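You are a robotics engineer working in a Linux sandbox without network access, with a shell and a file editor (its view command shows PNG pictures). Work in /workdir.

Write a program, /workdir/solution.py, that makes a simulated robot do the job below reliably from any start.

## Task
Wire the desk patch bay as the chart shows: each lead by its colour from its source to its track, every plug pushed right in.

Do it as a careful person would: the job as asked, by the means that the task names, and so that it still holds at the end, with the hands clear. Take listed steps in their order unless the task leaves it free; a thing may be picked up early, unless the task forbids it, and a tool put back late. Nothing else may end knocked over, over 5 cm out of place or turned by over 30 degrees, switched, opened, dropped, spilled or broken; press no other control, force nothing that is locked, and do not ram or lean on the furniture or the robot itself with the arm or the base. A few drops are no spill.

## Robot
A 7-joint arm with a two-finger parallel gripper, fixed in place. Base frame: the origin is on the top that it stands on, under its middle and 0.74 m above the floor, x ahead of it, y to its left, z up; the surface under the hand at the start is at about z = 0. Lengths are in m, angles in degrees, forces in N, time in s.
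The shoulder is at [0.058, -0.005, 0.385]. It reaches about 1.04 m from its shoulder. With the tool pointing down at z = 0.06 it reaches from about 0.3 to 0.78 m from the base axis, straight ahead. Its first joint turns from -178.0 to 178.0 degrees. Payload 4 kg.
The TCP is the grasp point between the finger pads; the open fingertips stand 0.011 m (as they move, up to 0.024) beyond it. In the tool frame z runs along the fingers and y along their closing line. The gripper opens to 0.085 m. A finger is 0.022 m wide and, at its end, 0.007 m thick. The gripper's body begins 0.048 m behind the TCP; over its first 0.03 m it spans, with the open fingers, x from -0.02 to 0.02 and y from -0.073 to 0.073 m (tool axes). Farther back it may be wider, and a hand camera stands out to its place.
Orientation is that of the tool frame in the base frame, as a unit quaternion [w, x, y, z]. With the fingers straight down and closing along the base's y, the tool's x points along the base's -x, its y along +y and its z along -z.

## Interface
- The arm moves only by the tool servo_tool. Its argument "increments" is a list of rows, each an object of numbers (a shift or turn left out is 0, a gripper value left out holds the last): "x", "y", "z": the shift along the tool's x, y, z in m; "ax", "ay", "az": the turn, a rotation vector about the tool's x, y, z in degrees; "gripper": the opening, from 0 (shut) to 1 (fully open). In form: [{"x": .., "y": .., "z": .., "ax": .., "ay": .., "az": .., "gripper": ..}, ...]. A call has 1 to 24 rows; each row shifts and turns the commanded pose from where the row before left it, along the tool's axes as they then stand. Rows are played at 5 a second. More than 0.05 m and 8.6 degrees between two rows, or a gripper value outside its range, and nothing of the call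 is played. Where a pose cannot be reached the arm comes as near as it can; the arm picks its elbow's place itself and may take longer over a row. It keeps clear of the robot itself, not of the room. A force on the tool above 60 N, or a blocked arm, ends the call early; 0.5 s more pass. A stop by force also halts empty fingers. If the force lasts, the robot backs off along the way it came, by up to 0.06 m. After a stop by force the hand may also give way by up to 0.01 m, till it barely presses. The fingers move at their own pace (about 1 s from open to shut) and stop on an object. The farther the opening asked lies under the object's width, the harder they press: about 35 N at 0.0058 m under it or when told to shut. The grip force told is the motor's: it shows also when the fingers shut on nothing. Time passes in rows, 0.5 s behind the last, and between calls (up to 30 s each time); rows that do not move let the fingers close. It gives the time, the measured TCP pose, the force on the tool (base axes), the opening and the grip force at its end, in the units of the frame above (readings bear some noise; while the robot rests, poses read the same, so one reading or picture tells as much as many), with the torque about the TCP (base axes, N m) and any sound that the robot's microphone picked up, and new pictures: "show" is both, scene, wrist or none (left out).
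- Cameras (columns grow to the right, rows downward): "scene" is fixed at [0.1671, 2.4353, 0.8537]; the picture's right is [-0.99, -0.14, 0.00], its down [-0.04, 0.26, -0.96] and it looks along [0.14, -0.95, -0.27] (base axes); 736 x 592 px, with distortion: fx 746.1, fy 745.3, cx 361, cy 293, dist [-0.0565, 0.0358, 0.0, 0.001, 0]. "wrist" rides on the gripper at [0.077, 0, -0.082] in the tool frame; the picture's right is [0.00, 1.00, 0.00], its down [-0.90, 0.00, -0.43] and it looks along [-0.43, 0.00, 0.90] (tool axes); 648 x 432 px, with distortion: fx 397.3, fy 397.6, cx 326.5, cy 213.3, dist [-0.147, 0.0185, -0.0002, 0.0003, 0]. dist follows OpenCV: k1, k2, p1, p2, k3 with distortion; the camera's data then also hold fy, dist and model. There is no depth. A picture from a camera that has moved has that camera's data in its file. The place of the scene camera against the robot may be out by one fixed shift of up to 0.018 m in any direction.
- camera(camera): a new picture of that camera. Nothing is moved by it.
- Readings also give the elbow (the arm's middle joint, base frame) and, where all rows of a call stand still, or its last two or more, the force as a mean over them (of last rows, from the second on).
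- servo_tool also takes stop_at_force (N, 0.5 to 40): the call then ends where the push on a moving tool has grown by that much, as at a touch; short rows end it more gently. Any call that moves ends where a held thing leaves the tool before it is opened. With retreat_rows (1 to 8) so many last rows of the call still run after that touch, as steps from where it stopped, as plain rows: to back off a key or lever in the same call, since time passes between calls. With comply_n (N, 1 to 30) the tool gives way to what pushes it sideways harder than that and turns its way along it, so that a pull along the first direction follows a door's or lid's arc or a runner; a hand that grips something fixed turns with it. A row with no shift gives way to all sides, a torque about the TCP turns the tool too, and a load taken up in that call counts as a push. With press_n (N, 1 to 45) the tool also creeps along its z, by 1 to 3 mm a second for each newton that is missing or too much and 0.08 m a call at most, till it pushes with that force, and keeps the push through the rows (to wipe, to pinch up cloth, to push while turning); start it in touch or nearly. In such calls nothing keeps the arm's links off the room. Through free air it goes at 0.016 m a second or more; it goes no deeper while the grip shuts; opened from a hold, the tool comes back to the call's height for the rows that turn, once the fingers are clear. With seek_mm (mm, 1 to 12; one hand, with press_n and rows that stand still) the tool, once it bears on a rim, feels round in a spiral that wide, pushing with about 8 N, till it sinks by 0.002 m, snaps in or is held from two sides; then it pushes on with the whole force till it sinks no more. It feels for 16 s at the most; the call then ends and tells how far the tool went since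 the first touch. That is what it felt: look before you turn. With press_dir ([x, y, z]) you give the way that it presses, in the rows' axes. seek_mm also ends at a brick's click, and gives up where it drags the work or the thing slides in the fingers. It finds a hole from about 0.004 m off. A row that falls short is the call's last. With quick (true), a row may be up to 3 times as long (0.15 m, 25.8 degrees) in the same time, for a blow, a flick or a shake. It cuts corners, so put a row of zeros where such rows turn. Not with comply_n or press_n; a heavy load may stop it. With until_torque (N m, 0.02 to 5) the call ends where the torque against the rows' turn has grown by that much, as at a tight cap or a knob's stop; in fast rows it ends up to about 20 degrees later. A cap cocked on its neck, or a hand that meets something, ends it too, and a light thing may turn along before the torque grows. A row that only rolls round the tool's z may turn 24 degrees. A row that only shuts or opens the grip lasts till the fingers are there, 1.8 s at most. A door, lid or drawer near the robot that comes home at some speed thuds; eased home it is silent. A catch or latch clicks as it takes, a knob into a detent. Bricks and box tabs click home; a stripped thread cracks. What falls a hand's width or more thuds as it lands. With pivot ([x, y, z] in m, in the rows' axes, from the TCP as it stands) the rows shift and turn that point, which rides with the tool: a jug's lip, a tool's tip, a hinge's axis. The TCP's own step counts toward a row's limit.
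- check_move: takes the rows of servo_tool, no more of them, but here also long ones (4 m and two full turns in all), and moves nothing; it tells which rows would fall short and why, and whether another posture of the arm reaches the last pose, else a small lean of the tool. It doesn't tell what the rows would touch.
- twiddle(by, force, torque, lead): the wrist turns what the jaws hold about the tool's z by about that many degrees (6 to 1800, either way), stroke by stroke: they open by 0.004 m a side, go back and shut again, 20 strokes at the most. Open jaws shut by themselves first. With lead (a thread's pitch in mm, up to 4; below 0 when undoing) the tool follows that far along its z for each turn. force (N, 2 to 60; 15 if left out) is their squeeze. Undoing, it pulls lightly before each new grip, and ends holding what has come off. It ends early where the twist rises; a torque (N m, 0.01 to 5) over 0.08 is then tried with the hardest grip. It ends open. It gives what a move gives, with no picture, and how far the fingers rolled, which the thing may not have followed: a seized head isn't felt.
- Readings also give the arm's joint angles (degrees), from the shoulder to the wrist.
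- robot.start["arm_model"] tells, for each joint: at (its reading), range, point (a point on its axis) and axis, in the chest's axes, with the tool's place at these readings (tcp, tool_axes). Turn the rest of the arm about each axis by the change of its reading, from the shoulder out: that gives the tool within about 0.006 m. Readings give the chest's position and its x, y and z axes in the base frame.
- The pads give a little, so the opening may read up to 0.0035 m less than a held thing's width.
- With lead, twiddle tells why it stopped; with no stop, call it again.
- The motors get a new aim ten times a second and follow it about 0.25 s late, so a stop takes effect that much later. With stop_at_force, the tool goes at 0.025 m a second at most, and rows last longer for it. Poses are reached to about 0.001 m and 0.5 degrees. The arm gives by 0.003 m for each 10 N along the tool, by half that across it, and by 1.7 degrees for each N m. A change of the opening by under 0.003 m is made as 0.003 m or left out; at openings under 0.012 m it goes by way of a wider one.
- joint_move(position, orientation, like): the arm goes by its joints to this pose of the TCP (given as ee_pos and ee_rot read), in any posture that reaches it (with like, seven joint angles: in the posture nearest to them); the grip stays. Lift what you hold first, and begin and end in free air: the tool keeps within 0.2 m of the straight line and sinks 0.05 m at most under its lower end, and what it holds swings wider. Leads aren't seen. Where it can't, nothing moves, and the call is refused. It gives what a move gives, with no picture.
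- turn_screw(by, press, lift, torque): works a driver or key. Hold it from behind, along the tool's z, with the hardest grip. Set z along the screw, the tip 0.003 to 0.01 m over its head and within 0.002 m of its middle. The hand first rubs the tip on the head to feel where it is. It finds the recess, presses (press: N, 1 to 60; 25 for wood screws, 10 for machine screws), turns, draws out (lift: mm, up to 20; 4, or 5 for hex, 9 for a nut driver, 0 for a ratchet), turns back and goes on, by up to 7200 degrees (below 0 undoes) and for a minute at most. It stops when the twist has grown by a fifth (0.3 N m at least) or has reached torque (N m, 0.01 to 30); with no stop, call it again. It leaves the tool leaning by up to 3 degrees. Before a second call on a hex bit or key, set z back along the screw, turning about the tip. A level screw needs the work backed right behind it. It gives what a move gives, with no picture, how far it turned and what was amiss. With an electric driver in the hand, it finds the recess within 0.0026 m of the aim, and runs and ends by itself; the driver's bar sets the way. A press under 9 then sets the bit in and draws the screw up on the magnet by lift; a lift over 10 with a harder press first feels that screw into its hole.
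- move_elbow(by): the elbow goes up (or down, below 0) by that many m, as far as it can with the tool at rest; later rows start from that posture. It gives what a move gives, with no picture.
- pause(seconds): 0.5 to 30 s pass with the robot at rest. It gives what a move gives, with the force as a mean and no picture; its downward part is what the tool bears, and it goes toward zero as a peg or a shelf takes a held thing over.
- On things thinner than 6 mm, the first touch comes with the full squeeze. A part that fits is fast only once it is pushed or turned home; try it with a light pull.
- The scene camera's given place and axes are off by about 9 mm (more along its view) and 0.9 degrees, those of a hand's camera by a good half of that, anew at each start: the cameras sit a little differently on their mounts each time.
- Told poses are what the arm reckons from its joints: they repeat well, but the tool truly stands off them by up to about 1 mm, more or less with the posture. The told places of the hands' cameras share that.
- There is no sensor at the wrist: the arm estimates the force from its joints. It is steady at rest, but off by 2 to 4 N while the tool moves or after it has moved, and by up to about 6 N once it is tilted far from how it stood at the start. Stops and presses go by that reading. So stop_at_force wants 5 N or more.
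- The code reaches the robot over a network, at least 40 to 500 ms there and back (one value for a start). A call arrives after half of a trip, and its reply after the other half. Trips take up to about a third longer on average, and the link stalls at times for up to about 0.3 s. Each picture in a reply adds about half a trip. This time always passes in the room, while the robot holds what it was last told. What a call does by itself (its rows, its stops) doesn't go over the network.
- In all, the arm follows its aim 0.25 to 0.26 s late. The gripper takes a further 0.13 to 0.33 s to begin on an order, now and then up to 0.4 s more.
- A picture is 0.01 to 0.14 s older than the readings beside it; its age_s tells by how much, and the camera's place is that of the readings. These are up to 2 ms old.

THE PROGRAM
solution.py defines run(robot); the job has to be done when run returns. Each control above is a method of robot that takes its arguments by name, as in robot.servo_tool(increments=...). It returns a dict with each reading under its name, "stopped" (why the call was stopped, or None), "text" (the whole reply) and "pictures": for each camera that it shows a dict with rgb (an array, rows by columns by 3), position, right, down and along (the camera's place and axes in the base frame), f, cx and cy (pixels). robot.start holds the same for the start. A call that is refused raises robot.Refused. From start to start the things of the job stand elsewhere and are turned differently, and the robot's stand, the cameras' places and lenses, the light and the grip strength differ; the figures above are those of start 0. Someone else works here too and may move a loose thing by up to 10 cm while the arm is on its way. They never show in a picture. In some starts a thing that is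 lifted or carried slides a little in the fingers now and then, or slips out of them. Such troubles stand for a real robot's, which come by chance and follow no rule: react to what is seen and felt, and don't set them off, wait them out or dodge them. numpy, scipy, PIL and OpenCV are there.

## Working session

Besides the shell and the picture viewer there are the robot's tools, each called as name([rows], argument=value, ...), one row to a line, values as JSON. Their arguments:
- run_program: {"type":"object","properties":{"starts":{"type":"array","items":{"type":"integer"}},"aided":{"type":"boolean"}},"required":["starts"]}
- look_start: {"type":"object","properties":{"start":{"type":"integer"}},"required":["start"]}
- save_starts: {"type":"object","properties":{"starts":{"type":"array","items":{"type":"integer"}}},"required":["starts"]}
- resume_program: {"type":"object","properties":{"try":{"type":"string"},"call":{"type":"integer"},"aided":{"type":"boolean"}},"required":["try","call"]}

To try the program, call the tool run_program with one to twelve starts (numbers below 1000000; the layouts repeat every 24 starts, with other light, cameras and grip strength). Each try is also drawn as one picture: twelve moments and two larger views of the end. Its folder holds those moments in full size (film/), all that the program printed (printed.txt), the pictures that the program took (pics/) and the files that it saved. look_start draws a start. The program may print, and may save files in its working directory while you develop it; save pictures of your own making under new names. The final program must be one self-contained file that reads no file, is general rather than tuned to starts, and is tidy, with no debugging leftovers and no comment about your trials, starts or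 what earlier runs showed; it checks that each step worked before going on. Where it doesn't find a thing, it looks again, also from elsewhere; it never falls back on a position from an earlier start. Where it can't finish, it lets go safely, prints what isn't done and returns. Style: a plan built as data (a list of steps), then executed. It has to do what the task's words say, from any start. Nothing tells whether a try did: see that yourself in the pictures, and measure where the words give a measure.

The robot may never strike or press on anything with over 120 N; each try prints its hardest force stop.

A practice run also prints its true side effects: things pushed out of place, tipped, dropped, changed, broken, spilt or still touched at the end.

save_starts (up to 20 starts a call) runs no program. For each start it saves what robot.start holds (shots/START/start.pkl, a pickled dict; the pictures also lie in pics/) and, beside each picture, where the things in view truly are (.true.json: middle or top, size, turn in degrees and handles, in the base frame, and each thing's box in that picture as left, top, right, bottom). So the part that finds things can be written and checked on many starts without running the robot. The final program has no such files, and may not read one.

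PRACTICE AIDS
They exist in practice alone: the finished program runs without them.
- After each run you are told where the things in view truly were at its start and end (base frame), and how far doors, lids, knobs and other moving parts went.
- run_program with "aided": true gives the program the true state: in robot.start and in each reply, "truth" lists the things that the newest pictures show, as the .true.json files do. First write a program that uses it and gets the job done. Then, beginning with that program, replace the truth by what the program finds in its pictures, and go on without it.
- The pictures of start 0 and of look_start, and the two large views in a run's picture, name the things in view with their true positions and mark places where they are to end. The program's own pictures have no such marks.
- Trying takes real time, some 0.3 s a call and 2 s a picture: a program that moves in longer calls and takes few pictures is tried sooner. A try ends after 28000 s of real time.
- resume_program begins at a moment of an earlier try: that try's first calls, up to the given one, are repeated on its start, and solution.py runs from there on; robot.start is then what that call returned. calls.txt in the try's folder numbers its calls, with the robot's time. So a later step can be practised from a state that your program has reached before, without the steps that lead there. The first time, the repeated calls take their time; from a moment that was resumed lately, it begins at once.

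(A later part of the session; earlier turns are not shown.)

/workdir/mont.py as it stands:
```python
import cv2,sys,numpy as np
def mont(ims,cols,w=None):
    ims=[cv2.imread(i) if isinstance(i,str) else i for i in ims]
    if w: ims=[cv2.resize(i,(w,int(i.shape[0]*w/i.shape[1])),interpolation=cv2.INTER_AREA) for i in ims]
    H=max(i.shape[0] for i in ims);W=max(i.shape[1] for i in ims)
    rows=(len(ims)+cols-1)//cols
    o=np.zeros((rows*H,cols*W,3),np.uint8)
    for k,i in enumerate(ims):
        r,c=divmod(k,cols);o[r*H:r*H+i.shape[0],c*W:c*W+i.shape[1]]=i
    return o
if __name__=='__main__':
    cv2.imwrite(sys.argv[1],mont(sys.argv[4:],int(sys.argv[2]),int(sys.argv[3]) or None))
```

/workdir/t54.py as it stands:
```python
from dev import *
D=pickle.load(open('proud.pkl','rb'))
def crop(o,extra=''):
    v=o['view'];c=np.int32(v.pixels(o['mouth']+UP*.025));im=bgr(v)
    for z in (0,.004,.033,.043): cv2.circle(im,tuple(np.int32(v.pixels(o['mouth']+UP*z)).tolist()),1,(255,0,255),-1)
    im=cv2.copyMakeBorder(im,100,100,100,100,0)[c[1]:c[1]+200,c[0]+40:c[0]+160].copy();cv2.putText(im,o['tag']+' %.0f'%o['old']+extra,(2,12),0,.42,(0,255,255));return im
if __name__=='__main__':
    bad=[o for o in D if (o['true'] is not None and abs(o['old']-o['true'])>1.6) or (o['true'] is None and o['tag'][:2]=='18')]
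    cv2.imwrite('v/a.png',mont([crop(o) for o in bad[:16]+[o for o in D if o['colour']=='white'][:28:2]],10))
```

```bash
cd /workdir && cat src/e_sight.py
```

```text
# ---------------------------------------------------------------- plugs and cables in pictures

# Distances along a plug, from the middle of its barrel toward its tip.
TIP, BARREL, BOOT = 0.0485, 0.0145, -0.0245
PLUG_RADIUS, SHAFT_RADIUS, CABLE_RADIUS = 0.0065, 0.0032, 0.0025
SHAFT = 0.03
# How far from a plug's middle the pieces of its cable are.
ALONG_CABLE = np.arange(1, 24) * 0.01 - BOOT
# Points round the barrel of a plug that is home, from its socket's mouth.
STANDING = np.array([heading(degrees) * PLUG_RADIUS + UP * z
                     for degrees in range(0, 360, 45) for z in (0.0, TIP + BARREL - SHAFT)])


class Plug:
    """The middle of a plug's barrel, and the way that its tip points."""

    def __init__(self, middle, way, score=1.0):
        self.middle, self.way, self.score = np.asarray(middle, float), unit(way), score

    def at(self, along):
        return self.middle + np.multiply.outer(along, self.way)

    def moved(self, pose):
        return Plug(pose.out(self.middle), pose.R @ self.way, self.score)


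def ramp(x, low, high):
    return np.clip((x - low) / (high - low), 0.0, 1.0)


def table_grey(views, bay):
    """The table's colour round the bay: the measure for white and for brightness."""
    grid = level_grid(bay, np.arange(-0.4, 0.4, 0.01), np.arange(-0.2, 0.15, 0.01), -BAY_HEIGHT)
    rgb = np.concatenate([sample(view.rgb, view.pixels(grid))[view.lens.holds(view.pixels(grid))]
                          for view in views])
    value = rgb.max(1)
    return np.median(rgb[value > 0.6 * np.percentile(value, 75)], 0).astype(np.float32)


class Sight:
    """Finds plugs and cables by their colour in any number of views."""

    # Spots of a plug's outline, as (along, across).
    INSIDE = list(itertools.product((-0.012, -0.006, 0.0, 0.006, 0.0125), (-0.005, 0.0, 0.005)))
    BESIDE = list(itertools.product((-0.01, 0.0, 0.01), (-0.0083, 0.0083)))
    AHEAD = [(0.0175, -0.003), (0.0175, 0.003), (0.027, -0.005), (0.027, 0.005)]
    ON_BOOT = [(-0.018, -0.0015), (-0.018, 0.0015), (-0.021, 0.0)]
    ON_CABLE = list(itertools.product((-0.029, -0.036), (-0.0025, 0.0, 0.0025)))
    SPOTS = np.array(INSIDE + BESIDE + AHEAD + ON_BOOT + ON_CABLE)
    PARTS = np.cumsum([len(INSIDE), len(BESIDE), len(AHEAD), len(ON_BOOT)])

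    def __init__(self, bay, room, grey):
        self.bay, self.solids, self.pegs, self.grey = bay, room.solids, room.pegs, grey
        self.random = np.random.default_rng(0)
        rise = np.linspace(-1, 1, 160)
        self.ways = heading(np.arange(160) * 137.5) * np.sqrt(1 - rise ** 2)[:, None] + np.outer(rise, UP)

    def shadow(self, view, things):
        """A mask of the pixels that these convex sets of points cover."""
        mask = np.zeros(view.grey.shape, np.uint8)
        for points in things:
            pixels = view.pixels(points)
            pixels = pixels[pixels[:, 0] > -1e3]
            if len(pixels) > 2:
                cv2.fillConvexPoly(mask, cv2.convexHull(np.int32(pixels)), 1)
        return cv2.dilate(mask, np.ones((5, 5), np.uint8))

    def layers(self, view, colour):
        """By pixel, as bytes: how well it has the colour, how dark it is, whether it tells anything."""
        if colour not in view.layers:
            rgb = cv2.GaussianBlur(view.rgb, (0, 0), 0.6) / self.grey
            hue, strength, value = cv2.split(cv2.cvtColor(rgb, cv2.COLOR_RGB2HSV))
            plain = np.float32((strength < 0.2) & (value > 0.5) & (value < 1.45))
            lighter = (value * (cv2.blur(plain, (71, 71)) + 0.02)
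                       / (cv2.blur(plain * value, (71, 71)) + 0.02))
            hidden = [self.solids["chart"].edges(0.03)]
            if colour in HUES:
                tint = (ramp(np.abs(wrap(hue - HUES[colour])), *((14, 8) if HUES[colour] < 90 else (40, 25)))
                        * ramp(strength, *((0.25, 0.65) if HUES[colour] < 90 else (0.18, 0.5))) * ramp(value, 0.04, 0.1))
            elif colour == "white":
                tint = ramp(lighter, 1.1, 1.45) * ramp(strength, 0.35, 0.25)
                hidden += [Box((-0.15, y, 0), (0.15, y + 0.016, 0), self.bay).edges(0.03)
                           for y in (-0.062, 0.046)]
                hidden += list(self.bay.out(SOCKETS.reshape(-1, 1, 3) + RING * heading(np.arange(0.0, 360.0, 45.0))))
            else:
                tint = (ramp(lighter, 1.35, 1.25) * ramp(strength, 0.25, 0.18)
                        * ramp(value, 0.25, 0.4))
            hidden += [view.tool.out(box.edges(0.012)) for box in hand_boxes(view.gap)[:8]]
            hidden += [peg[0] + STANDING for peg in self.pegs.values()]
            valid = 255 - 255 * self.shadow(view, hidden)
            layers = np.dstack([tint, ramp(lighter, 0.75, 0.45), np.ones_like(tint)])
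            view.layers[colour] = np.uint8(layers * valid[..., None])
        return view.layers[colour]

    def read(self, view, colour, points):
        """The layers at points; what the bay hides tells nothing."""
        values = sample(self.layers(view, colour), view.pixels(points)) / np.float32(255)
        return values * ~self.solids["bay"].hides(view.camera.p, points)[..., None]

    def scores(self, views, colour, middles, ways):
        """How well plugs at these places and ways match the views, from 0 to about 1."""
        total, weight = 0.0, 0.15
        for view in views:
            across = np.cross(ways, unit(middles - view.camera.p))
            side_on = ramp(np.linalg.norm(across, axis=1), 0.3, 0.75)
            points = (middles[:, None] + self.SPOTS[:, :1] * ways[:, None]
                      + self.SPOTS[:, 1:] * unit(across)[:, None])
            values = sample(self.layers(view, colour), view.pixels(points)) / np.float32(255)
            inside, beside, ahead, boot, cable = np.split(values, self.PARTS, 1)
            seen = inside[..., 2].mean(1) * ~self.solids["bay"].hides(view.camera.p, middles)
            barrel = inside[..., 0].sum(1) / np.maximum(inside[..., 2].sum(1), 1.0)
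            ends = (boot[..., 1].mean(1) + cable[..., 0].reshape(-1, 2, 3).max(2).mean(1)
                    + 1 - ahead[..., 0].mean(1) - boot[..., 0].mean(1)) / 3
            match = (barrel * (1 - 0.8 * beside[..., 0].mean(1))
                     * (side_on * (0.2 + 0.8 * ends) + (1 - side_on) * 0.6))
            total, weight = total + seen * match, weight + seen
        return total / weight

    def ground(self, points):
        return BAY_HEIGHT * (self.solids["bay"].distance(flat(points) + UP * 0.01) < 0)

    def refine(self, views, colour, plug, lying=False):
        """The best match near a plug, free in space or touching the table."""
        middle, way = plug.middle, plug.way
        for spread in 0.003 * 0.7 ** np.arange(7):
            middles = middle + self.random.normal(0, spread, (250, 3))
            ways = unit(way + self.random.normal(0, spread * 60, (250, 3)))
            if lying:
                slope = np.maximum(-ways[:, 2], 0.0)
                ways[:, 2] = -slope
                middles[:, 2] = np.maximum(PLUG_RADIUS + slope * (TIP - SHAFT), SHAFT_RADIUS + slope * (TIP - 0.003))
            scores = self.scores(views, colour, middles, unit(ways)) + 0.08 * lying * ways[:, 2]
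            best = np.argsort(-scores)[:20]
            middle, way = middles[best].mean(0), unit(ways[best].mean(0))
        return Plug(middle, way, scores[best].mean())

    def settle(self, views, colour, plug):
        """A refined plug, taken to touch the table unless the views say otherwise."""
        free = self.refine(views, colour, plug)
        if free.at(TIP)[2] > 0.03:
            return free
        lying = self.refine(views, colour, free, lying=True)
        level = self.refine(views, colour, Plug(plug.middle, flat(plug.way) + 1e-3), lying=True)
        lying = max(lying, level, key=lambda plug: plug.score)
        return lying if lying.score > 0.8 * free.score + 0.14 * (free.score > 0.7) else free

    def shows(self, view, colour, plug):
        return self.scores([view], colour, plug.middle[None], plug.way[None])[0] > 0.33

    def seeds(self, views, colour):
        """Places in space where the colour is as thick as a barrel."""
        heights = np.arange(PLUG_RADIUS, 0.2, 0.004)
        ball = np.concatenate([np.eye(3), -np.eye(3)]) * 0.004
        seeds = []
        for view in views:
            depth = cv2.distanceTransform(np.uint8(self.layers(view, colour)[..., 0] > 127), cv2.DIST_L2, 5)
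            depth = cv2.GaussianBlur(depth, (0, 0), 1.5)
            peaks = np.argwhere((depth > 1.2) & (depth == ndimage.maximum_filter(depth, 9)))
            for row, column in peaks:
                places = view.on_level([column, row], heights[:, None])
                radius = depth[row, column] * view.camera.into(places)[:, 2] / view.lens.focal[0]
                places = places[(radius > 0.0033) & (radius < 0.009)]
                if len(places):
                    values = sum(self.read(other, colour, places[:, None] + ball).mean(1) for other in views)
                    fill = values[:, 0] / (values[:, 2] + 0.15) - places[:, 2] / 2
                    seeds.append((fill.max(), places[fill.argmax()]))
        kept = []
        for fill, place in sorted(seeds, key=lambda seed: -seed[0]):
            if fill > 0.35 and all(np.linalg.norm(place - other) > 0.007 for other in kept):
                kept.append(place)
        return kept[:40]

    def plugs(self, views, colour, wanted=lambda place: True):
        """The plugs of a colour, the best match first."""
        guesses = []
        for seed in filter(wanted, self.seeds(views, colour)):
            ways = np.repeat(self.ways, 5, 0)
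            middles = seed + ways * np.tile(np.linspace(-0.008, 0.008, 5), len(self.ways))[:, None]
            scores = self.scores(views, colour, middles, ways)
            for along in (TIP, BOOT):
                ends = middles + ways * along
                scores -= 20 * np.maximum(self.ground(ends) - 0.004 - ends[:, 2], 0)
            guesses.append(Plug(middles[scores.argmax()], ways[scores.argmax()], scores.max()))
        found = []
        for guess in sorted(guesses, key=lambda plug: -plug.score)[:8]:
            if all(np.linalg.norm(guess.middle - plug.middle) > 0.012 for plug in found):
                found.append(self.settle(views, colour, guess))
        found = [plug for plug in found if plug.score > 0.42 and wanted(plug.middle)]
        return sorted(found, key=lambda plug: -plug.score)[:2]

    def bare(self, views, points, but=()):
        """Whether the bare table, or one of the leads `but`, shows at points in the latest view."""
        bare = np.zeros(points.shape[:-1], bool)
        for view in views:
            values = self.read(view, "table", points)
            free = values[..., 0] > 0.5
            for colour in but:
                free |= ndimage.maximum_filter(self.read(view, colour, points)[..., 0], 5) > 0.4
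            bare = np.where(values[..., 2] > 0.99, free, bare)
        return bare

    def cable(self, views, colour):
        """Points of a lead above and round the bay, where most of the views agree."""
        found = [np.zeros((0, 3))]
        for view in views:
            rows, columns = np.nonzero(self.layers(view, colour)[::2, ::2, 0] > 180)
            if len(rows):
                rays = unit(view.rays(2.0 * np.column_stack([columns, rows])))
                points = (view.camera.p + rays * np.arange(0.1, 0.6, 0.003)[:, None, None]).reshape(-1, 3)
                inside = Box((-0.33, -0.25, -BAY_HEIGHT), (0.33, 0.22, 0.22), self.bay).distance(points) < 0
                found.append(points[inside & (self.solids["bay"].distance(points) > 0)])
        points = np.concatenate(found)
        if len(points):
            values = np.array([self.read(view, colour, points) for view in views])
            agree = np.sum(values[..., 0] > 0.4, 0)
            points = points[(agree >= 3) & (agree >= np.sum(values[..., 2] > 0.5, 0) - 1)]
        _, first, counts = np.unique(np.floor(points / 0.008), axis=0, return_index=True, return_counts=True)
        return points[first[counts > 2]]

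    def strand(self, views, colour, plug):
        """Pieces of the cable that leaves a plug, as plugs that point toward it; see ALONG_CABLE.

        The score is the number of views that show the piece, less those that speak against it.
        """
        def agreement(points):
            return sum(self.read(view, colour, points) @ (2.0, 0.0, -1.0) for view in views)

        paths, totals = plug.at(BOOT + np.array([[0.01, 0.0]])), np.zeros(1)
        for _ in ALONG_CABLE:
            parents = np.arange(4000) % len(paths)
            ends, ways = paths[parents, -1], unit(paths[parents, -1] - paths[parents, -2])
            bends = self.random.normal(0, 0.28, ends.shape) * self.random.random((len(ends), 1)) ** 0.5
            points = ends + unit(ways + bends) * 0.01
            points[:, 2] = np.maximum(points[:, 2], self.ground(points) + CABLE_RADIUS)
            totals = (totals[parents] + (agreement(points) + agreement((points + ends) / 2)) / (2 * len(views))
                      - 0.5 * np.sum((unit(points - ends) - ways) ** 2, 1) - points[:, 2])
            best = np.argsort(-totals)[:150]
            paths, totals = np.concatenate([paths[parents[best]], points[best, None]], 1), totals[best]
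        points = ndimage.gaussian_filter1d(paths[0], 0.7, axis=0, mode="nearest")
        return [Plug(*piece) for piece in zip(points[2:], -np.gradient(points, axis=0)[2:], agreement(points[2:]))]


def edge_match(view, middles, ways):
    """By plug: how sharply the picture changes at the edges of its barrel, and of its shaft.

    The plugs stand upright in the picture. An edge that runs on beside the tip is not the tip's.
    """
    if "slopes" not in view.layers:
        image = cv2.GaussianBlur(np.log(view.rgb + 12), (0, 0), 0.8)
        slopes = [np.linalg.norm(np.gradient(image, axis=k), axis=2) for k in (0, 1)]
        view.layers["slopes"] = [np.float32(slope / (slope + 0.14)) for slope in slopes]
    level, steep = view.layers["slopes"]
    across = unit(np.cross(ways, middles - view.camera.p))
    frames = np.stack([ways, across, np.cross(ways, across)], 1)

    def sharp(slope, along, radius, degrees=(-90.0, 90.0)):
        spots = [(a, radius * np.sin(d), radius * np.cos(d))
                 for a, d in itertools.product(np.atleast_1d(along), np.radians(degrees))]
        return sample(slope, view.pixels(middles[:, None] + np.array(spots) @ frames)).mean(1)

    arc = np.linspace(-1, 1, 7)
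    barrel = (sharp(level, BOOT, 0.0028, 35 * arc)
              + 3 * sharp(level, (-BARREL, BARREL, TIP - SHAFT), PLUG_RADIUS, 60 * arc)
              + sharp(steep, np.linspace(0.009, 0.018, 7), PLUG_RADIUS))
    tip = (sharp(level, TIP - 0.001, 0.0027, 35 * arc) - 0.7 * sharp(level, TIP - 0.0005, 0.0048)
           + (sharp(steep, TIP - 0.0012, 0.0027) + sharp(steep, TIP - 0.0025, 0.0031)) / 2)
    return barrel, sharp(steep, np.linspace(0.022, 0.044, 7), SHAFT_RADIUS) + tip / 2


def in_hand(view, held, doubt):
    """The plug between the pads, in the tool's frame; doubt tells how far it may be from held."""
    frame = np.array([held.way, np.cross(held.way, [0.0, 1.0, 0.0]), [0.0, 1.0, 0.0]])
    usual = np.array([0.003, 0.002, 0.001, 0.07, 0.03]) * doubt

    def plugs(v):
        return held.middle + v[:, :3] @ frame, unit(held.way + v[:, 3:] @ frame[1:])

    def scores(v):
        middles, ways = plugs(v)
        match = sum(edge_match(view, view.tool.out(middles), ways @ view.tool.R.T))
        return match - np.log1p((v / usual) ** 2).sum(1) / 20

    best = np.array(list(itertools.product(np.arange(-0.02, 0.02, 0.0004), np.arange(-0.008, 0.0081, 0.002),
                                           [0.0], np.arange(-0.4, 0.41, 0.04), [0.0])))
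    random = np.random.default_rng(0)
    for spread in 0.75 ** np.arange(10):
        best = best[np.argsort(-scores(best))[:40]]
        steps = random.normal(0, spread, (600, 5)) * [0.0003, 0.001, 0.0003, 0.02, 0.01]
        best = np.concatenate([best, np.repeat(best, 15, 0) + steps])
    best = best[[scores(best).argmax()]]
    return Plug(*(part[0] for part in plugs(best)), scores(best)[0])


def stands_proud(view, mouth):
    """How far the plug between the fingers stands out of its socket, by a picture from the side."""
    shifts = level_grid(Pose(mouth, axes(np.cross(UP, view.tool.R[:, 1]), UP)),
                        np.arange(-0.003, SHAFT, 0.0002), np.arange(-0.002, 0.0021, 0.0005)).reshape(-1, 3)
    match = edge_match(view, shifts + UP * (TIP - SHAFT), np.tile(-UP, (len(shifts), 1)))[0]
    return shifts[match.argmax(), 2] - mouth[2]
```

```bash
cd /workdir && cat src/c_bay.py src/d_chart.py && cat trace.py ed.py ev.sh lg.sh build.sh dev.py
```

```text
# ---------------------------------------------------------------- the patch bay

BAY_HEIGHT = 0.045
PITCH = 0.048
ROW_GAP = 0.064
RING = 0.0097
TRACK, SOURCE = 0, 1
SOCKETS = np.array([[((column - 2.5) * PITCH, (row - 0.5) * ROW_GAP, 0.0) for column in range(6)]
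                    for row in (TRACK, SOURCE)])


def level_frame(origin, degrees):
    return Pose(origin, axes(UP, heading(degrees)))


def find_rings(view):
    """Places where a bright ring on a dark ground lies at the bay's height."""
    below = view.on_level(view.lens.centre, BAY_HEIGHT)
    ticks = np.arange(-0.5, 0.5, 0.0015)
    grid = level_grid(level_frame(below, 0.0), ticks, ticks)
    shade = np.log(sample(view.grey, view.pixels(grid)) + 10)

    def around(radius):
        return np.array([ndimage.shift(shade, offset[:2] * radius / 0.0015, order=1, mode="nearest")
                         for offset in heading(np.arange(0.0, 360.0, 30.0))])

    score = np.sort(around(0.0065), 0)[1] - np.sort(around(0.0125), 0)[-4]
    score = cv2.GaussianBlur(score, (0, 0), 0.8)
    return grid[(score > 0.3) & (score == ndimage.maximum_filter(score, 11))]


def find_bay(view):
    """The bay's frame if the picture shows its sockets (it may be turned end for end), or None."""
    rings = find_rings(view)
    model = SOCKETS.reshape(-1, 3)
    best, most = None, 7
    for a, b in itertools.combinations(rings, 2):
        columns = round(np.linalg.norm(b - a) / PITCH)
        if not 2 <= columns <= 5 or abs(np.linalg.norm(b - a) / columns / PITCH - 1) > 0.06:
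            continue
        R = axes(UP, b - a)
        for first in SOCKETS[:, :6 - columns].reshape(-1, 3):
            frame = Pose((a + b) / 2 - R @ (first + [columns * PITCH / 2, 0, 0]), R)
            misses = np.linalg.norm(frame.out(model)[:, None] - rings, axis=2).min(1)
            hit = (misses < 0.009).reshape(2, 6)
            score = hit.sum() - misses[hit.ravel()].mean() * 50
            if hit[:, 0].any() and hit[:, 5].any() and score > most:
                best, most = frame, score
    return best


def ring_centre(view, frame, place, search):
    """The pixel of the middle of the ring near a place in the bay's frame, or None."""
    ticks = np.arange(-search - 0.013, search + 0.0131, 0.0005)
    spot = Pose(frame.out(place), frame.R)
    pixels = view.pixels(level_grid(spot, ticks, ticks))
    patch = np.log(sample(view.grey, pixels) + 10)
    radii = np.hypot(*np.mgrid[-24:25, -24:25]) * 0.0005
    template = ((radii < RING) & (radii > 0.002)).astype(np.float32)
    match = cv2.matchTemplate(patch, template, cv2.TM_CCOEFF_NORMED)
    _, quality, _, (i, j) = cv2.minMaxLoc(match)
    if not quality > 0.55:
        return None
    centre = np.array([ticks[i + 24], ticks[j + 24], 0.0])
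    spokes = heading(np.arange(0.0, 360.0, 10.0))
    reach = np.arange(0.0058, 0.0136, 0.0002)
    for _ in range(2):
        pixels = view.pixels(spot.out(centre + spokes[:, None] * reach[:, None]))
        profile = sample(view.grey, pixels)
        inner, outer = profile[:, :6].mean(1), profile[:, -6:].mean(1)
        share = (profile - outer[:, None]) / np.maximum(inner - outer, 1)[:, None]
        radius = reach[0] + 0.0002 * np.clip(share, 0, 1).sum(1)
        good = (inner > 1.4 * outer + 3) & view.lens.holds(pixels).all(1)
        terms = np.column_stack([spokes[:, :2], np.ones(len(spokes))])
        for limit in (0.001, 0.0005, 0.0004):
            if good.sum() < 24:
                return None
            fit = np.linalg.lstsq(terms[good], radius[good], rcond=None)[0]
            good &= np.abs(terms @ fit - radius) < limit
        centre[:2] += fit[:2]
    return view.pixels(spot.out(centre)) if abs(fit[2] - RING) < 0.001 else None


def calibrate(lens, views, frame):
    """Fits the bay's frame and the camera's seat to the rings; returns the frame and the count."""
    count = 0
    for search in (0.016, 0.004):
        seen = [(view.told, place, ring_centre(view, frame, place, search))
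                for view in views for place in SOCKETS.reshape(-1, 3)]
        seen = [s for s in seen if s[2] is not None]
        if len(seen) < 6:
            break
        (eyes, turns), places = stacked([s[0] for s in seen]), np.array([s[1] for s in seen])
        pixels = np.array([s[2] for s in seen])

        def parts(v):
            return level_frame(v[:3], v[3]), Pose(v[4:7], Rotation.from_rotvec(v[7:]).as_matrix())

        def misfit(v):
            bay, error = parts(v)
            told = np.einsum("ni,nij->nj", bay.out(places) - eyes, turns)
            return np.concatenate([(lens.pixels(error.into(told)) - pixels).ravel(), v[4:7] / 0.02,
                                   v[7:] / 0.03, [(v[2] - BAY_HEIGHT) / 0.002]])

        guess = np.concatenate([frame.p, [bearing(frame.R[:, 0])], np.zeros(6)])
        fit = least_squares(misfit, least_squares(misfit, guess, x_scale="jac").x, loss="soft_l1",
                            f_scale=0.7, x_scale="jac")
        frame, lens.error = parts(fit.x)
        count = int(np.sum(np.linalg.norm(fit.fun[:-7].reshape(-1, 2), axis=1) < 2))
    return frame, count


def facing_front(frame, views):
    """The frame with the tracks in front. Their label repeats itself from socket to socket."""
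    step, repeat = 0.0005, {}
    for side in (-1, 1):
        grid = level_grid(frame, np.arange(-0.14, 0.14, step), side * np.arange(0.047, 0.056, step))
        scores = []
        for view in views:
            pixels = view.pixels(grid)
            if view.lens.holds(pixels).all():
                strip = np.log(sample(view.grey, pixels) + 10)
                strip -= cv2.blur(strip, (31, 1))
                scores.append(max(np.corrcoef(strip[:, :-n].ravel(), strip[:, n:].ravel())[0, 1]
                                  for n in range(int(0.045 / step), int(0.051 / step))))
        repeat[side] = np.mean(scores) if scores else 0.0
    return frame if repeat[-1] >= repeat[1] else Pose(frame.p, turn(UP, 180) @ frame.R)



def bay_solids(frame):
    """The bay itself, the wall behind it, and the back of the desk, where other things stand."""
    return {"bay": Box((-0.153, -0.069, -BAY_HEIGHT), (0.153, 0.069, 0.0), frame),
            "wall": Box((-2.0, 0.42, -1.0), (2.0, 1.0, 2.0), frame),
            "back": Box((-2.0, 0.28, -1.0), (2.0, 1.0, 0.06), frame)}

# ---------------------------------------------------------------- the chart

HUES = {"red": 2.0, "orange": 24.0, "yellow": 48.0, "green": 126.0, "blue": 223.0}
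COLOURS = [*HUES, "white"]
CHART_LEAN = Pose(UP * 0.17, turn((1, 0, 0), 60))
DISCS = CHART_LEAN.out(SOCKETS * [0.062 / PITCH, 0.073 / ROW_GAP, 0.0])


def opened(image, width):
    """The image without the bright things that are narrower than width."""
    shape = cv2.MORPH_ELLIPSE if width < 20 else cv2.MORPH_RECT
    return cv2.morphologyEx(image, cv2.MORPH_OPEN, cv2.getStructuringElement(shape, (width, width)))


def find_chart(view, bay):
    """The chart's level frame behind the bay and the pixels of its twelve discs, or None."""
    value = cv2.GaussianBlur(view.rgb.max(2), (0, 0), 0.8)
    spots = (opened(value, 9) > 1.4 * opened(value, 31) + 5).astype(np.uint8)
    _, _, stats, centres = cv2.connectedComponentsWithStats(spots)
    centres = centres[stats[:, cv2.CC_STAT_AREA] < 900]
    if len(centres) < 12:
        return None
    tree = cKDTree(centres)
    feet = flat(level_grid(bay, np.arange(-0.25, 0.25, 0.006), np.arange(0.15, 0.5, 0.006)))
    feet, best, least = feet.reshape(-1, 3), None, np.inf
    for yaw in bearing(bay.R[:, 0]) + np.arange(-36.0, 37.0, 3.0):
        pixels = view.pixels(feet[:, None, None] + DISCS @ turn(UP, yaw).T)
        misses = np.minimum(tree.query(pixels, distance_upper_bound=14)[0], 14).mean((1, 2))
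        if misses.min() < least:
            best, least = [*feet[misses.argmin()], yaw], misses.min()

    def misfit(v):
        pixels = view.pixels(level_frame(v[:3], v[3]).out(DISCS))
        return (pixels - centres[tree.query(pixels)[1]]).ravel()

    fit = least_squares(misfit, best, loss="soft_l1", x_scale="jac")
    if np.abs(fit.fun).max() > 5:
        return None
    frame = level_frame(flat(fit.x[:3]), fit.x[3])
    return frame, centres[tree.query(view.pixels(level_frame(fit.x[:3], fit.x[3]).out(DISCS)))[1]]


def read_chart(view, discs, grey):
    """For each colour its columns (track, source), or None if a disc's colour is unclear."""
    rgb = sample(cv2.blur(view.rgb, (3, 3)), discs) / grey
    hue, strength, _ = np.moveaxis(cv2.cvtColor(rgb.astype(np.float32), cv2.COLOR_RGB2HSV), -1, 0)
    costs = np.stack([np.abs(wrap(hue - h)) / 20 + (strength < 0.3) for h in HUES.values()]
                     + [strength / 0.3], 1)
    columns = [linear_sum_assignment(cost)[1] for cost in costs]
    if max(cost[range(6), column].max() for cost, column in zip(costs, columns)) > 1:
        return None
    return dict(zip(COLOURS, np.transpose(columns).tolist()))


def chart_solids(frame):
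    return {"chart": Box((-0.21, -0.19, -0.02), (0.21, 0.12, 0.003), frame @ CHART_LEAN),
            "easel": Box((-0.16, -0.125, 0.0), (0.16, 0.1, 0.03), frame)}

# ---- development tracing
import pickle,time,traceback,functools
LOG=open('log.txt','w')
np.set_printoptions(precision=4,suppress=True,linewidth=170)
STATE={'t':0,'calls':0,'truth':[]}
def log(*a): print('%6.1f #%d'%(STATE['t'],STATE['calls']),*a,file=LOG,flush=True)
VIEWS=[]
def short(x):
    if isinstance(x,Plug): return 'Plug(%s %s %.2f)'%(np.round(x.middle,4),np.round(x.way,2),x.score)
    if isinstance(x,Grip): return 'Grip(%s a%d%s c%.1f %s)'%('cable%d'%(x.reach*100) if x.reach else '',x.angle,'f'*x.flip,x.cost,short(x.plug))
    if isinstance(x,Pose): return 'Pose(%s z%s)'%(np.round(x.p,3),np.round(x.R[:,2],2))
    if isinstance(x,View): return 'V%d'%x.number
    if isinstance(x,(list,tuple)): return '['+', '.join(short(y) for y in x[:3])+(' ..%d'%len(x) if len(x)>3 else '')+']'
    if isinstance(x,np.ndarray): return str(np.round(x,3))
    if isinstance(x,float): return '%.4g'%x
    return str(x)[:80]
def hook(cls,name,after=None,before=True):
    f=getattr(cls,name)
    @functools.wraps(f)
    def g(self,*a,**k):
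        if before: log('>',name,*map(short,a),k or '')
        t=time.process_time()
        try: r=f(self,*a,**k)
        except Halted as e:
            if not hasattr(e,'told'):
                e.told=1;log('!',name,e);dump()
            raise
        if after: after(self,r,a,time.process_time()-t)
        return r
    setattr(cls,name,g)
def pdir(t):
    s=np.sin(np.radians(t['tilt']));return heading(np.float64(t['yaw']-90))*s-UP*np.cos(np.radians(t['tilt']))
def err(p,colour):
    T=[t for t in STATE['truth'] if t['name']==colour+' plug']
    if not T: return ''
    t=min(T,key=lambda t:np.linalg.norm(p.at(.012)-t['centre']))
    return 'err %s tilt %d/%d'%(np.round((p.at(.012)-t['centre'])*1000,1),between(p.way,-UP),t['tilt'])
def dump():
    j=STATE.get('job')
    if not j or not j.planner: return
    h=j.holding
    pickle.dump(dict(pose=(j.arm.pose.p,j.arm.pose.R),gap=j.arm.gap,angles=j.arm.angles,pegs=j.room.pegs,cords=j.room.cords,tethers=j.room.tethers,taken=j.planner.taken,nviews=len(VIEWS),wiring=j.wiring,
        holding=h and (h[0],h[1].held.middle,h[1].held.way)),open('state%d.pkl'%STATE['calls'],'wb'))
_init=Job.__init__
def __init(s,r): _init(s,r);STATE['job']=s
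Job.__init__=__init
class Spy:
    def __init__(s,r): s.r=r;s.Refused=r.Refused;s.start=r.start
    def __getattr__(s,n):
        f=getattr(s.r,n)
        def g(**k):
            STATE['calls']+=1
            try: r=f(**k)
            except s.Refused as e: log('REFUSED',n,str(e)[:300]);raise
            STATE['t']=r.get('time_s',STATE['t']);STATE['reply']=r
            if r.get('truth'): STATE['truth']=r['truth']
            if r.get('stopped'): log('STOP',r['stopped'][:70],r['ee_pos'],r['wrist_force'])
            if r.get('sound'): log('SOUND',r['sound'])
            if n=='check_move' and 'every row is in reach' not in r['text']: log('check:',r['text'][:110].replace('\n',' '))
            if n=='joint_move': log('joint_move',r['joint angles'])
            return r
        return g
def _look(self,v,a,t): v.number=len(VIEWS);VIEWS.append(dict(told=(v.told.p,v.told.R),tool=(v.tool.p,v.tool.R),gap=v.gap,truth=[t for t in STATE['truth'] if 'plug' in t['name'] or 'lead' in t['name']],png=cv2.imencode('.png',v.image)[1].tobytes()));log('view',len(VIEWS)-1,np.round(v.camera.p,2))
hook(Arm,'look',_look,False)
for n in ('first_end','second_end','fetch','take','insert','find_the_bay','read_the_chart','survey_the_table','put_down','straighten','make_room','mend','comb'): hook(Job,n)
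hook(Job,'measure_the_bay',lambda s,r,a,t:log('bay',s.bay.p,bearing(s.bay.R[:,0]),s.arm.lens.mount.p,s.wiring))
hook(Job,'press',lambda s,r,a,t:log('pressed',a,s.arm.pose.p,s.arm.force,s.arm.gap),False)
hook(Job,'checked',lambda s,r,a,t:log('checked',r and short(r.plug),err(r.plug,a[0]) if r and r.radius>.004 else ''),False)
hook(Sight,'plugs',lambda s,r,a,t:log('plugs',a[1],[short(p)+err(p,a[1]) for p in r]),False)
HELD=[]
def _held(s,r,a,t):
    c=s.holding[0];w=r.moved(s.arm.pose);log('in hand',short(r),s.arm.gap,err(w,c))
    HELD.append((len(VIEWS)-1,c,r.middle,r.way,[t for t in STATE['truth'] if t['name']==c+' plug']))
hook(Job,'measure_held',_held,False)
def mir(s,v): return v@s.bay.R*[s.planner.side,1,1]
def _found(s,r,a,t):
    o=[]
    for p in r[0]:
        c=mir(s,p.middle-flat(s.bay.p));o.append('(%.3f %.3f %.3f h%d)'%(*c,bearing(mir(s,p.way))%360))
        if s.plugged(a[0]): c=mir(s,p.middle-flat(s.planner.mouth(s.ends(a[0])[0])));o.append('r%d D%d'%(np.linalg.norm(c[:2])*1000,bearing(c)%360))
    log('found',a[0],*o)
hook(Job,'find',_found,False)
TRACKS=[]
_follow=Arm.follow
def follow(s,path,*a,**k):
    q=s.angles.copy();p0=s.pose;r=_follow(s,path,*a,**k);TRACKS.append((q,[(p.p,p.R) for p in [p0,*path]],s.angles.copy(),r))
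    if not r: log('fell short',s.angles)
    return r
Arm.follow=follow
_sp=stands_proud
def stands_proud(v,m):
    r=_sp(v,m);T=[t for t in STATE['truth'] if t['name'].endswith('plug') and np.linalg.norm(flat(t['centre']-m))<.01]
    log('proud %.1f'%(r*1000),[t['centre'][2] for t in T]);return r
deg=lambda s,v:round(bearing(v@s.bay.R*[s.side,1,1])%360)
hook(Planner,'to_second',lambda s,r,a,t:len(a)>3 or log('to second',[(round(float(x[0]),1),x[1].angle,round(bearing(x[2]@s.bay.R*[s.side,1,1])%360),round(float(x[3][3].p[2]),2)) for x in r],'%.1fs'%t),False)
hook(Room,'travel',lambda s,r,a,t:r or log('travel failed',short(a[0])),False)
hook(Planner,'to_first',lambda s,r,a,t:len(a)<3 or log('to first',a[1],[(round(float(x[0]),1),deg(s,x[1].middle-flat(s.mouth(a[0][0]))),deg(s,x[2]),int(x[3][4].p[2]*1000)) for x in r],'%.1fs'%t),False)
hook(Planner,'lanes',lambda s,r,a,t:log('lanes',len(r),short(r[:1]),'%.1fs'%t),False)
hook(Planner,'any_grips',lambda s,r,a,t:log('any grips',len(a[1]),short(r),'%.1fs'%t),False)
hook(Sight,'cable',lambda s,r,a,t:CORDS.append((a[1],r,[v.number for v in a[0]])),False)
CORDS=[]
hook(Job,'trace',lambda s,r,a,t:log('traced',[(''.join(str(int(np.clip(q.score+.5,0,9))) for q in S),int(sum(wrap(bearing(b.way)-bearing(a.way)) for a,b in zip(S[6:],S[7:])))) for S in r]),False)
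hook(Job,'survey_the_cables',lambda s,r,a,t:dump(),False)
_run=run
def run(robot):
    try: _run(Spy(robot))
    except Exception: log(traceback.format_exc()[-300:])
    finally:
        pickle.dump(TRACKS,open('tracks.pkl','wb'))
        pickle.dump((CORDS,HELD),open('cords.pkl','wb'))
        pickle.dump(VIEWS,open('views.pkl','wb'))
def sub(f,a,b,n=1):
    f='/workdir/src/'+f;s=open(f).read();assert a in s,(f,a);open(f,'w').write(s.replace(a,b,n))
def span(f,a,b,new):
    f='/workdir/src/'+f;s=open(f).read();i=s.index(a);j=s.index(b,i) if b else len(s);open(f,'w').write(s[:i]+new+s[j:])
#!/bin/bash
# one line per step: failures only
for s in "$@"; do f=$(ls -d runs/*_start$s/log.txt | tail -1); echo == $f
python3 - $f <<'P'
import sys,re
out=[];last=None
for l in open(sys.argv[1]):
    m=re.match(r' *([\d.]+) #(\d+) (.*)',l)
    if not m:
        if 'Error' in l or 'line' in l: out.append('\n'+l.strip()[:150])
        continue
    n,t=m[2],m[3]
    if re.match(r'> (first_end|second_end|mend)',t): w=t.split();out.append('\n#%s %s %s:'%(n,w[1][0:3],w[2]))
    elif re.match(r'> (fetch|straighten|nudge|pull|sweep|comb)',t): out.append(' '+t.split()[1])
    elif t[0]=="!" and len(t.split())>2:
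        msg=t.split(' ',2)[2][:70]
        out.append(' [#%s %s]'%(n,msg))
    elif t.startswith('STOP') and 'force on the tool changed' in t: out.append(' seek')
    elif t.startswith('STOP') and 'it sank' not in t: out.append(' STOP#%s(%s)'%(n,t.split(':',1)[-1][1:40]))
    elif t.startswith('found') and ' D' in t: out.append(' '+re.sub(r'.* h(\d+)\) r(\d+) D(\d+).*',r'r\2D\3h\1',t))
    elif t.startswith('joint_move'): out.append('' if out[-1] in (' J','') else ' J')
    elif t.startswith('> take') and 'cable' in t: out.append(' c'+re.search(r'cable(\d+)',t)[1])
    elif t.startswith('SOUND'): out.append(' '+t[:40])
    elif t.startswith('proud'): out.append(' p'+t.split()[1])
seen=set()
for line in ''.join(out).split('\n'):
    k=re.sub(r'#\d+|red|yellow|green|blue|white|orange','',line)
    if '[' in k and k in seen: continue
    seen.add(k)
    if line: print(line)
P
done
#!/bin/bash
# lg.sh start from to [width]
f=$(ls -d runs/*_start$1/log.txt | tail -1)
awk -v a=$2 -v b=$3 '{n=substr($2,2)+0; if (n>=a && n<=b) print}' $f | grep -v " view " | sed 's/np.float64//g' | cut -c8-${4:-200}
#!/bin/bash
# usage: build.sh [extra files]  -> solution.py
cat src/[a-y]_*.py > core.py
cat core.py "$@" > solution.py
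python3 -m py_compile solution.py
from core import *
import pickle,glob,os,time
from mont import mont
np.set_printoptions(precision=4,suppress=True,linewidth=170)
def lastrun(k=-1): return sorted(glob.glob('/workdir/runs/*/'))[k]
def startof(d): return int(d.rstrip('/').split('start')[-1].split('_')[0])
def load(d,err=None):
    s=pickle.load(open(f'/workdir/shots/{startof(d)%24}/start.pkl','rb'))
    class R: start=s
    arm=Arm(R);V=[]
    for x in pickle.load(open(d+'views.pkl','rb')):
        v=View.__new__(View);v.lens=arm.lens;v.told=Pose(*x['told']);v.tool=Pose(*x['tool']);v.gap=x['gap'];v.image=x['rgb'] if 'rgb' in x else cv2.imdecode(np.frombuffer(x['png'],np.uint8),1);v.grey=v.rgb.mean(2);v.layers={};V.append(v)
    return arm,V
def tri(vs,px):
    A=np.zeros((3,3));b=np.zeros(3)
    for v,p in zip(vs,px):
        r=unit(v.rays(np.array(p,float)));M=np.eye(3)-np.outer(r,r);A+=M;b+=M@v.camera.p
    return np.linalg.solve(A,b)
def bgr(v): return v.rgb[...,::-1].astype(np.uint8).copy()
def world(d,first=3):
    """rebuilds calibration, sight, planner from a run's views"""
    arm,V=load(d)
    import re
    L=open(d+'log.txt').read()
    idx=lambda name:int(re.search(r'view (\d+)',L[L.index('> '+name):]).group(1))
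    a,b=idx('measure_the_bay'),idx('survey_the_table')
    fr=[f for f in map(find_bay,V[:a]) if f][0]
    fr=facing_front(calibrate(arm.lens,V[:a],fr)[0],V[:a])
    ch=find_chart(V[a-1],fr)
    if not ch or not read_chart(V[a-1],ch[1],table_grey(V[:a],fr)): fr=Pose(fr.p,turn(UP,180)@fr.R);ch=find_chart(V[a-1],fr);print('flipped',d)
    grey=table_grey(V[:a],fr)
    fr,n=calibrate(arm.lens,V[a:b],fr)
    room=Room(arm);room.solids.update(chart_solids(ch[0]));room.add_bay(fr)
    sight=Sight(fr,room,grey);room.front=-fr.R[:,1]
    return arm,V,room,sight,Planner(room,sight)
def lastof(s,pre=''): return sorted(glob.glob(f'/workdir/runs/{pre}*_start{s}/'))[-1]
def state(d,n):
    arm,V,room,sight,pl=world(d)
    S=pickle.load(open(d+'state%d.pkl'%n,'rb'))
    arm.pose=Pose(*S['pose']);arm.gap=S['gap'];arm.angles=S['angles'];room.pegs.update(S['pegs']);room.tethers=S['tethers'];room.cords=S['cords'];pl.taken=S['taken']
    return arm,V[:S['nviews']],room,sight,pl,S
```

```bash
cd /workdir && cat t56.py; echo ------; cat t48.py; echo -----; cat sv.py; ls runs | tail -20
```

```text
from t54 import *
def judge(view,mouth):
    shifts = level_grid(Pose(mouth, axes(np.cross(UP, view.tool.R[:, 1]), UP)),
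                        np.arange(-0.003, SHAFT, 0.0002), np.arange(-0.002, 0.0021, 0.0005)).reshape(-1, 3)
    match = edge_match(view, shifts + UP * (TIP - SHAFT), np.tile(-UP, (len(shifts), 1)))[0]
    k=match.argmax();far=np.abs(shifts[:,2]-shifts[k,2])>.0025
    return shifts[k],match[k],match[k]-match[far].max()
R=[]
for o in D:
    v=o['view'];f,s,m=judge(v,o['mouth']);side=v.tool.R[:,1]
    P=f+np.multiply.outer(np.linspace(.008,.029,8),UP)[:,None]+np.multiply.outer(np.linspace(-.004,.004,3),side)
    rgb=sample(cv2.GaussianBlur(v.rgb,(0,0),1),v.pixels(P))/o['grey'];h,sat,val=np.moveaxis(cv2.cvtColor(rgb,cv2.COLOR_RGB2HSV),-1,0)
    share=np.mean((np.abs(wrap(h-HUES[o['colour']]))<25)&(sat>.3)) if o['colour']!='white' else np.mean((sat<.3)&(val>.15))
    bad=(o['true'] is not None and abs(o['old']-o['true'])>1.6) or o['tag'] in('18:157','18:158','18:159','18:160')
    R.append((s,m,share,bad,o,np.median(val)))
for k in (0,1,2): print([('%.2f'%r[k],r[4]['tag']+'!'*r[3]) for r in sorted(R,key=lambda r:r[k])[:22]])
print([('%.2f %.2f %.2f'%r[:3],r[4]['tag']) for r in R if r[3]],sorted(round(float(r[5]),2) for r in R if r[4]['colour']=='white')[:8])
cv2.imwrite('v/a.png',mont([crop(r[4]) for r in sorted([r for r in R if not r[3]],key=lambda r:r[2])[:10]],10))
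------
# second plugs as they were found in runs: is there a plan that the arm can get to?
from dev import *
import re,sys
from multiprocessing import Pool
def cases(d,only):
    out=[];st=sorted(int(re.search(r'state(\d+)',f)[1]) for f in glob.glob(d+'state*.pkl'));c=None
    for l in open(d+'log.txt'):
        m=re.search(r'#(\d+) > (first|second)_end (\w+)',l)
        if m: c=m[2]=='second' and (int(m[1]),m[3])
        m=re.search(r"plugs \w+ \['Plug\(\[(.*?)\] \[(.*?)\]",l)
        if m: P=[np.array(m[k].split(),float) for k in (1,2)]
        m=re.search(r'found .* h(\d+)\) r(\d+) D(\d+)',l)
        if m and c: out.append((max(n for n in st if n<=c[0]),c[1],P,'r%sD%sh%s'%(m[2],m[3],m[1])));c=None
    return out
def one(a):
    d,only=a;o=[];seen=set()
    arm,V,room,sight,pl=world(d);del V
    for n,c,P,tag in cases(d,only):
        S=pickle.load(open(d+'state%d.pkl'%n,'rb'));ends=tuple(sorted(zip((TRACK,SOURCE),S['wiring'][c]),key=pl.nearness,reverse=True))
        name='TS'[ends[0][0]]+str(ends[0][1] if pl.side>0 else 5-ends[0][1])
        if (only and name not in only) or name in seen: continue
        seen.add(name)
        room.pegs.clear();room.pegs.update(S['pegs']);room.tethers=S['tethers'];room.cords=S['cords'];pl.taken=S['taken'];pl.known.clear()
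        t=time.time();plans=pl.to_second(Plug(*P),(),ends);t=time.time()-t;r=[]
        for cost,g,f,path in plans[:3]:
            then=[g.pose,*path,path[-1]+UP*-.04];perch=room.perched(g.before)
            ok=any(True for route in room.best_routes(perch,g.before,OPEN,0) for q in arm.joints.postures([perch,*route,*then]))
            r.append('%.0f/a%d/f%d%s'%(cost,g.angle,bearing(f@pl.bay.R*[pl.side,1,1])%360,'' if ok else '!X'))
        o.append('%s %s %s %s %.0fs'%(d.split('/')[-2],name,tag,' '.join(r),t))
    return o
if __name__=='__main__':
    D=[d for r in ('035','037') for d in sorted(glob.glob(f'/workdir/runs/{r}_start*/')) if os.path.exists(d+'views.pkl')]
    for o in Pool(2).imap(one,[(d,sys.argv[1:]) for d in D]): print(*o,sep='\n',flush=True)
-----
# sv.py start cols scale views... : montage of the views of the last run of a start
import sys,pickle,cv2,glob,numpy as np
from mont import mont
def views(s,pre=__import__('os').environ.get('RUN','')):
    d=sorted(glob.glob(f'/workdir/runs/{pre}*_start{s}/'))[-1];return d,pickle.load(open(d+'views.pkl','rb'))
def img(V,k,scale,tag=''):
    im=cv2.imdecode(np.frombuffer(V[k]['png'],np.uint8),1)[...,::-1].copy()
    im=cv2.resize(im,None,fx=scale,fy=scale,interpolation=cv2.INTER_AREA);cv2.putText(im,'%s%d'%(tag,k),(3,14),0,.5,(0,255,255),1);return im
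if __name__=='__main__':
    cols,scale=int(sys.argv[1]),float(sys.argv[2]);ims=[]
    for a in sys.argv[3:]:
        s,ks=a.split(':');d,V=views(s)
        for k in ks.split(','):
            r=[int(x) for x in k.split('-')]
            ims+=[img(V,i,scale,s+':') for i in range(r[0],r[-1]+1)]
    cv2.imwrite('v/a.png',mont(ims,cols))
034_start9
035_start0
035_start1
035_start10
035_start2
035_start7
035_start8
037_start12
037_start13
037_start14
037_start15
037_start16
037_start18
037_start20
037_start3
037_start4
037_start5
037_start6
037_start9
038_start0
```

```bash
cd /workdir && ./ev.sh 18 | head -40; grep -n "orange" runs/037*_start18/log.txt | head -5; grep -h "fingers shut to" runs/03[4-8]*/log.txt | sed 's/.*shut to//' | sort -n | tr '\n' ' '
```

```text
== runs/037_start18/log.txt
#50 fir white: fetch J p9.6 p-0.2 J
#186 sec white: r184D307h343 straighten c5 r222D285h312 p1.2 p0.6
#280 fir orange: fetch J seek seek seek [#384 the orange plug did not find its socket]
#398 fir orange: fetch fetch p0.0
#566 sec orange: r72D246h22 straighten c7 c7 c7 c7 c9 c7 c9 c9 c11 c11 c15 c13 c15 [#587 the fingers shut to 0.0 mm]
#591 sec orange: r73D245h20 straighten c7 c7 c7 c7 r110D230h240 straighten c7 c7 c7 c7 c7 r78D260h45 straighten c5 [#679 the second orange plug can't be gripped]
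#683 sec orange: r80D253h40 straighten c7 c7 c7 c7 c7 r73D265h40 p4.0 p7.4 p3.2 comb seek p-2.8
#826 fir green: J p0.4
#900 sec green: r212D270h297 p0.8
#955 fir blue: fetch c17 p0.4
#1055 sec blue: r225D273h229 straighten c5 c17 c5 c13 c17 c11 c15 r263D266h258 p26.2 p0.6
#1159 fir red: J p0.8 J
#1260 sec red: r250D273h295 p0.2
#1318 fir yellow: p0.6
#1375 sec yellow: r245D258h238 straighten c5 c9 J r259D267h257 straighten J r239D274h256 straighten [#1455 the second yellow plug can't be gripped]
#1459 sec yellow: r239D273h256 p10.8 p0.6
13:  57.0 #38 bay [ 0.5164 -0.077   0.0452] -44.349785226169274 [ 0.0708 -0.0053 -0.072 ] {'red': [2, 0], 'orange': [3, 5], 'yellow': [0, 1], 'green': [4, 2], 'blue': [1, 3], 'white': [5, 4]}
19:  67.2 #47 plugs orange ['Plug([0.3823 0.0774 0.0051] [-0.68 -0.73  0.09] 0.76)', 'Plug([0.3501 0.108  0.0066] [-0.73 -0.68 -0.01] 0.75)']
138: 399.8 #277 > make_room orange 
140: 403.5 #280 > first_end orange 
142: 418.9 #283 plugs orange ['Plug([0.3801 0.0731 0.0067] [-0.71 -0.71 -0.01] 0.85)', 'Plug([0.3494 0.1057 0.0069] [-0.73 -0.69 -0.02] 0.82)']
 0.0 mm  0.0 mm  0.0 mm  0.0 mm  2.8 mm  3.5 mm  3.5 mm  3.5 mm  3.5 mm  3.5 mm  3.5 mm  3.5 mm  3.5 mm  3.5 mm  3.7 mm  4.4 mm  5.3 mm  19.2 mm  19.5 mm  19.5 mm  19.5 mm  20.0 mm  23.2 mm 
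```

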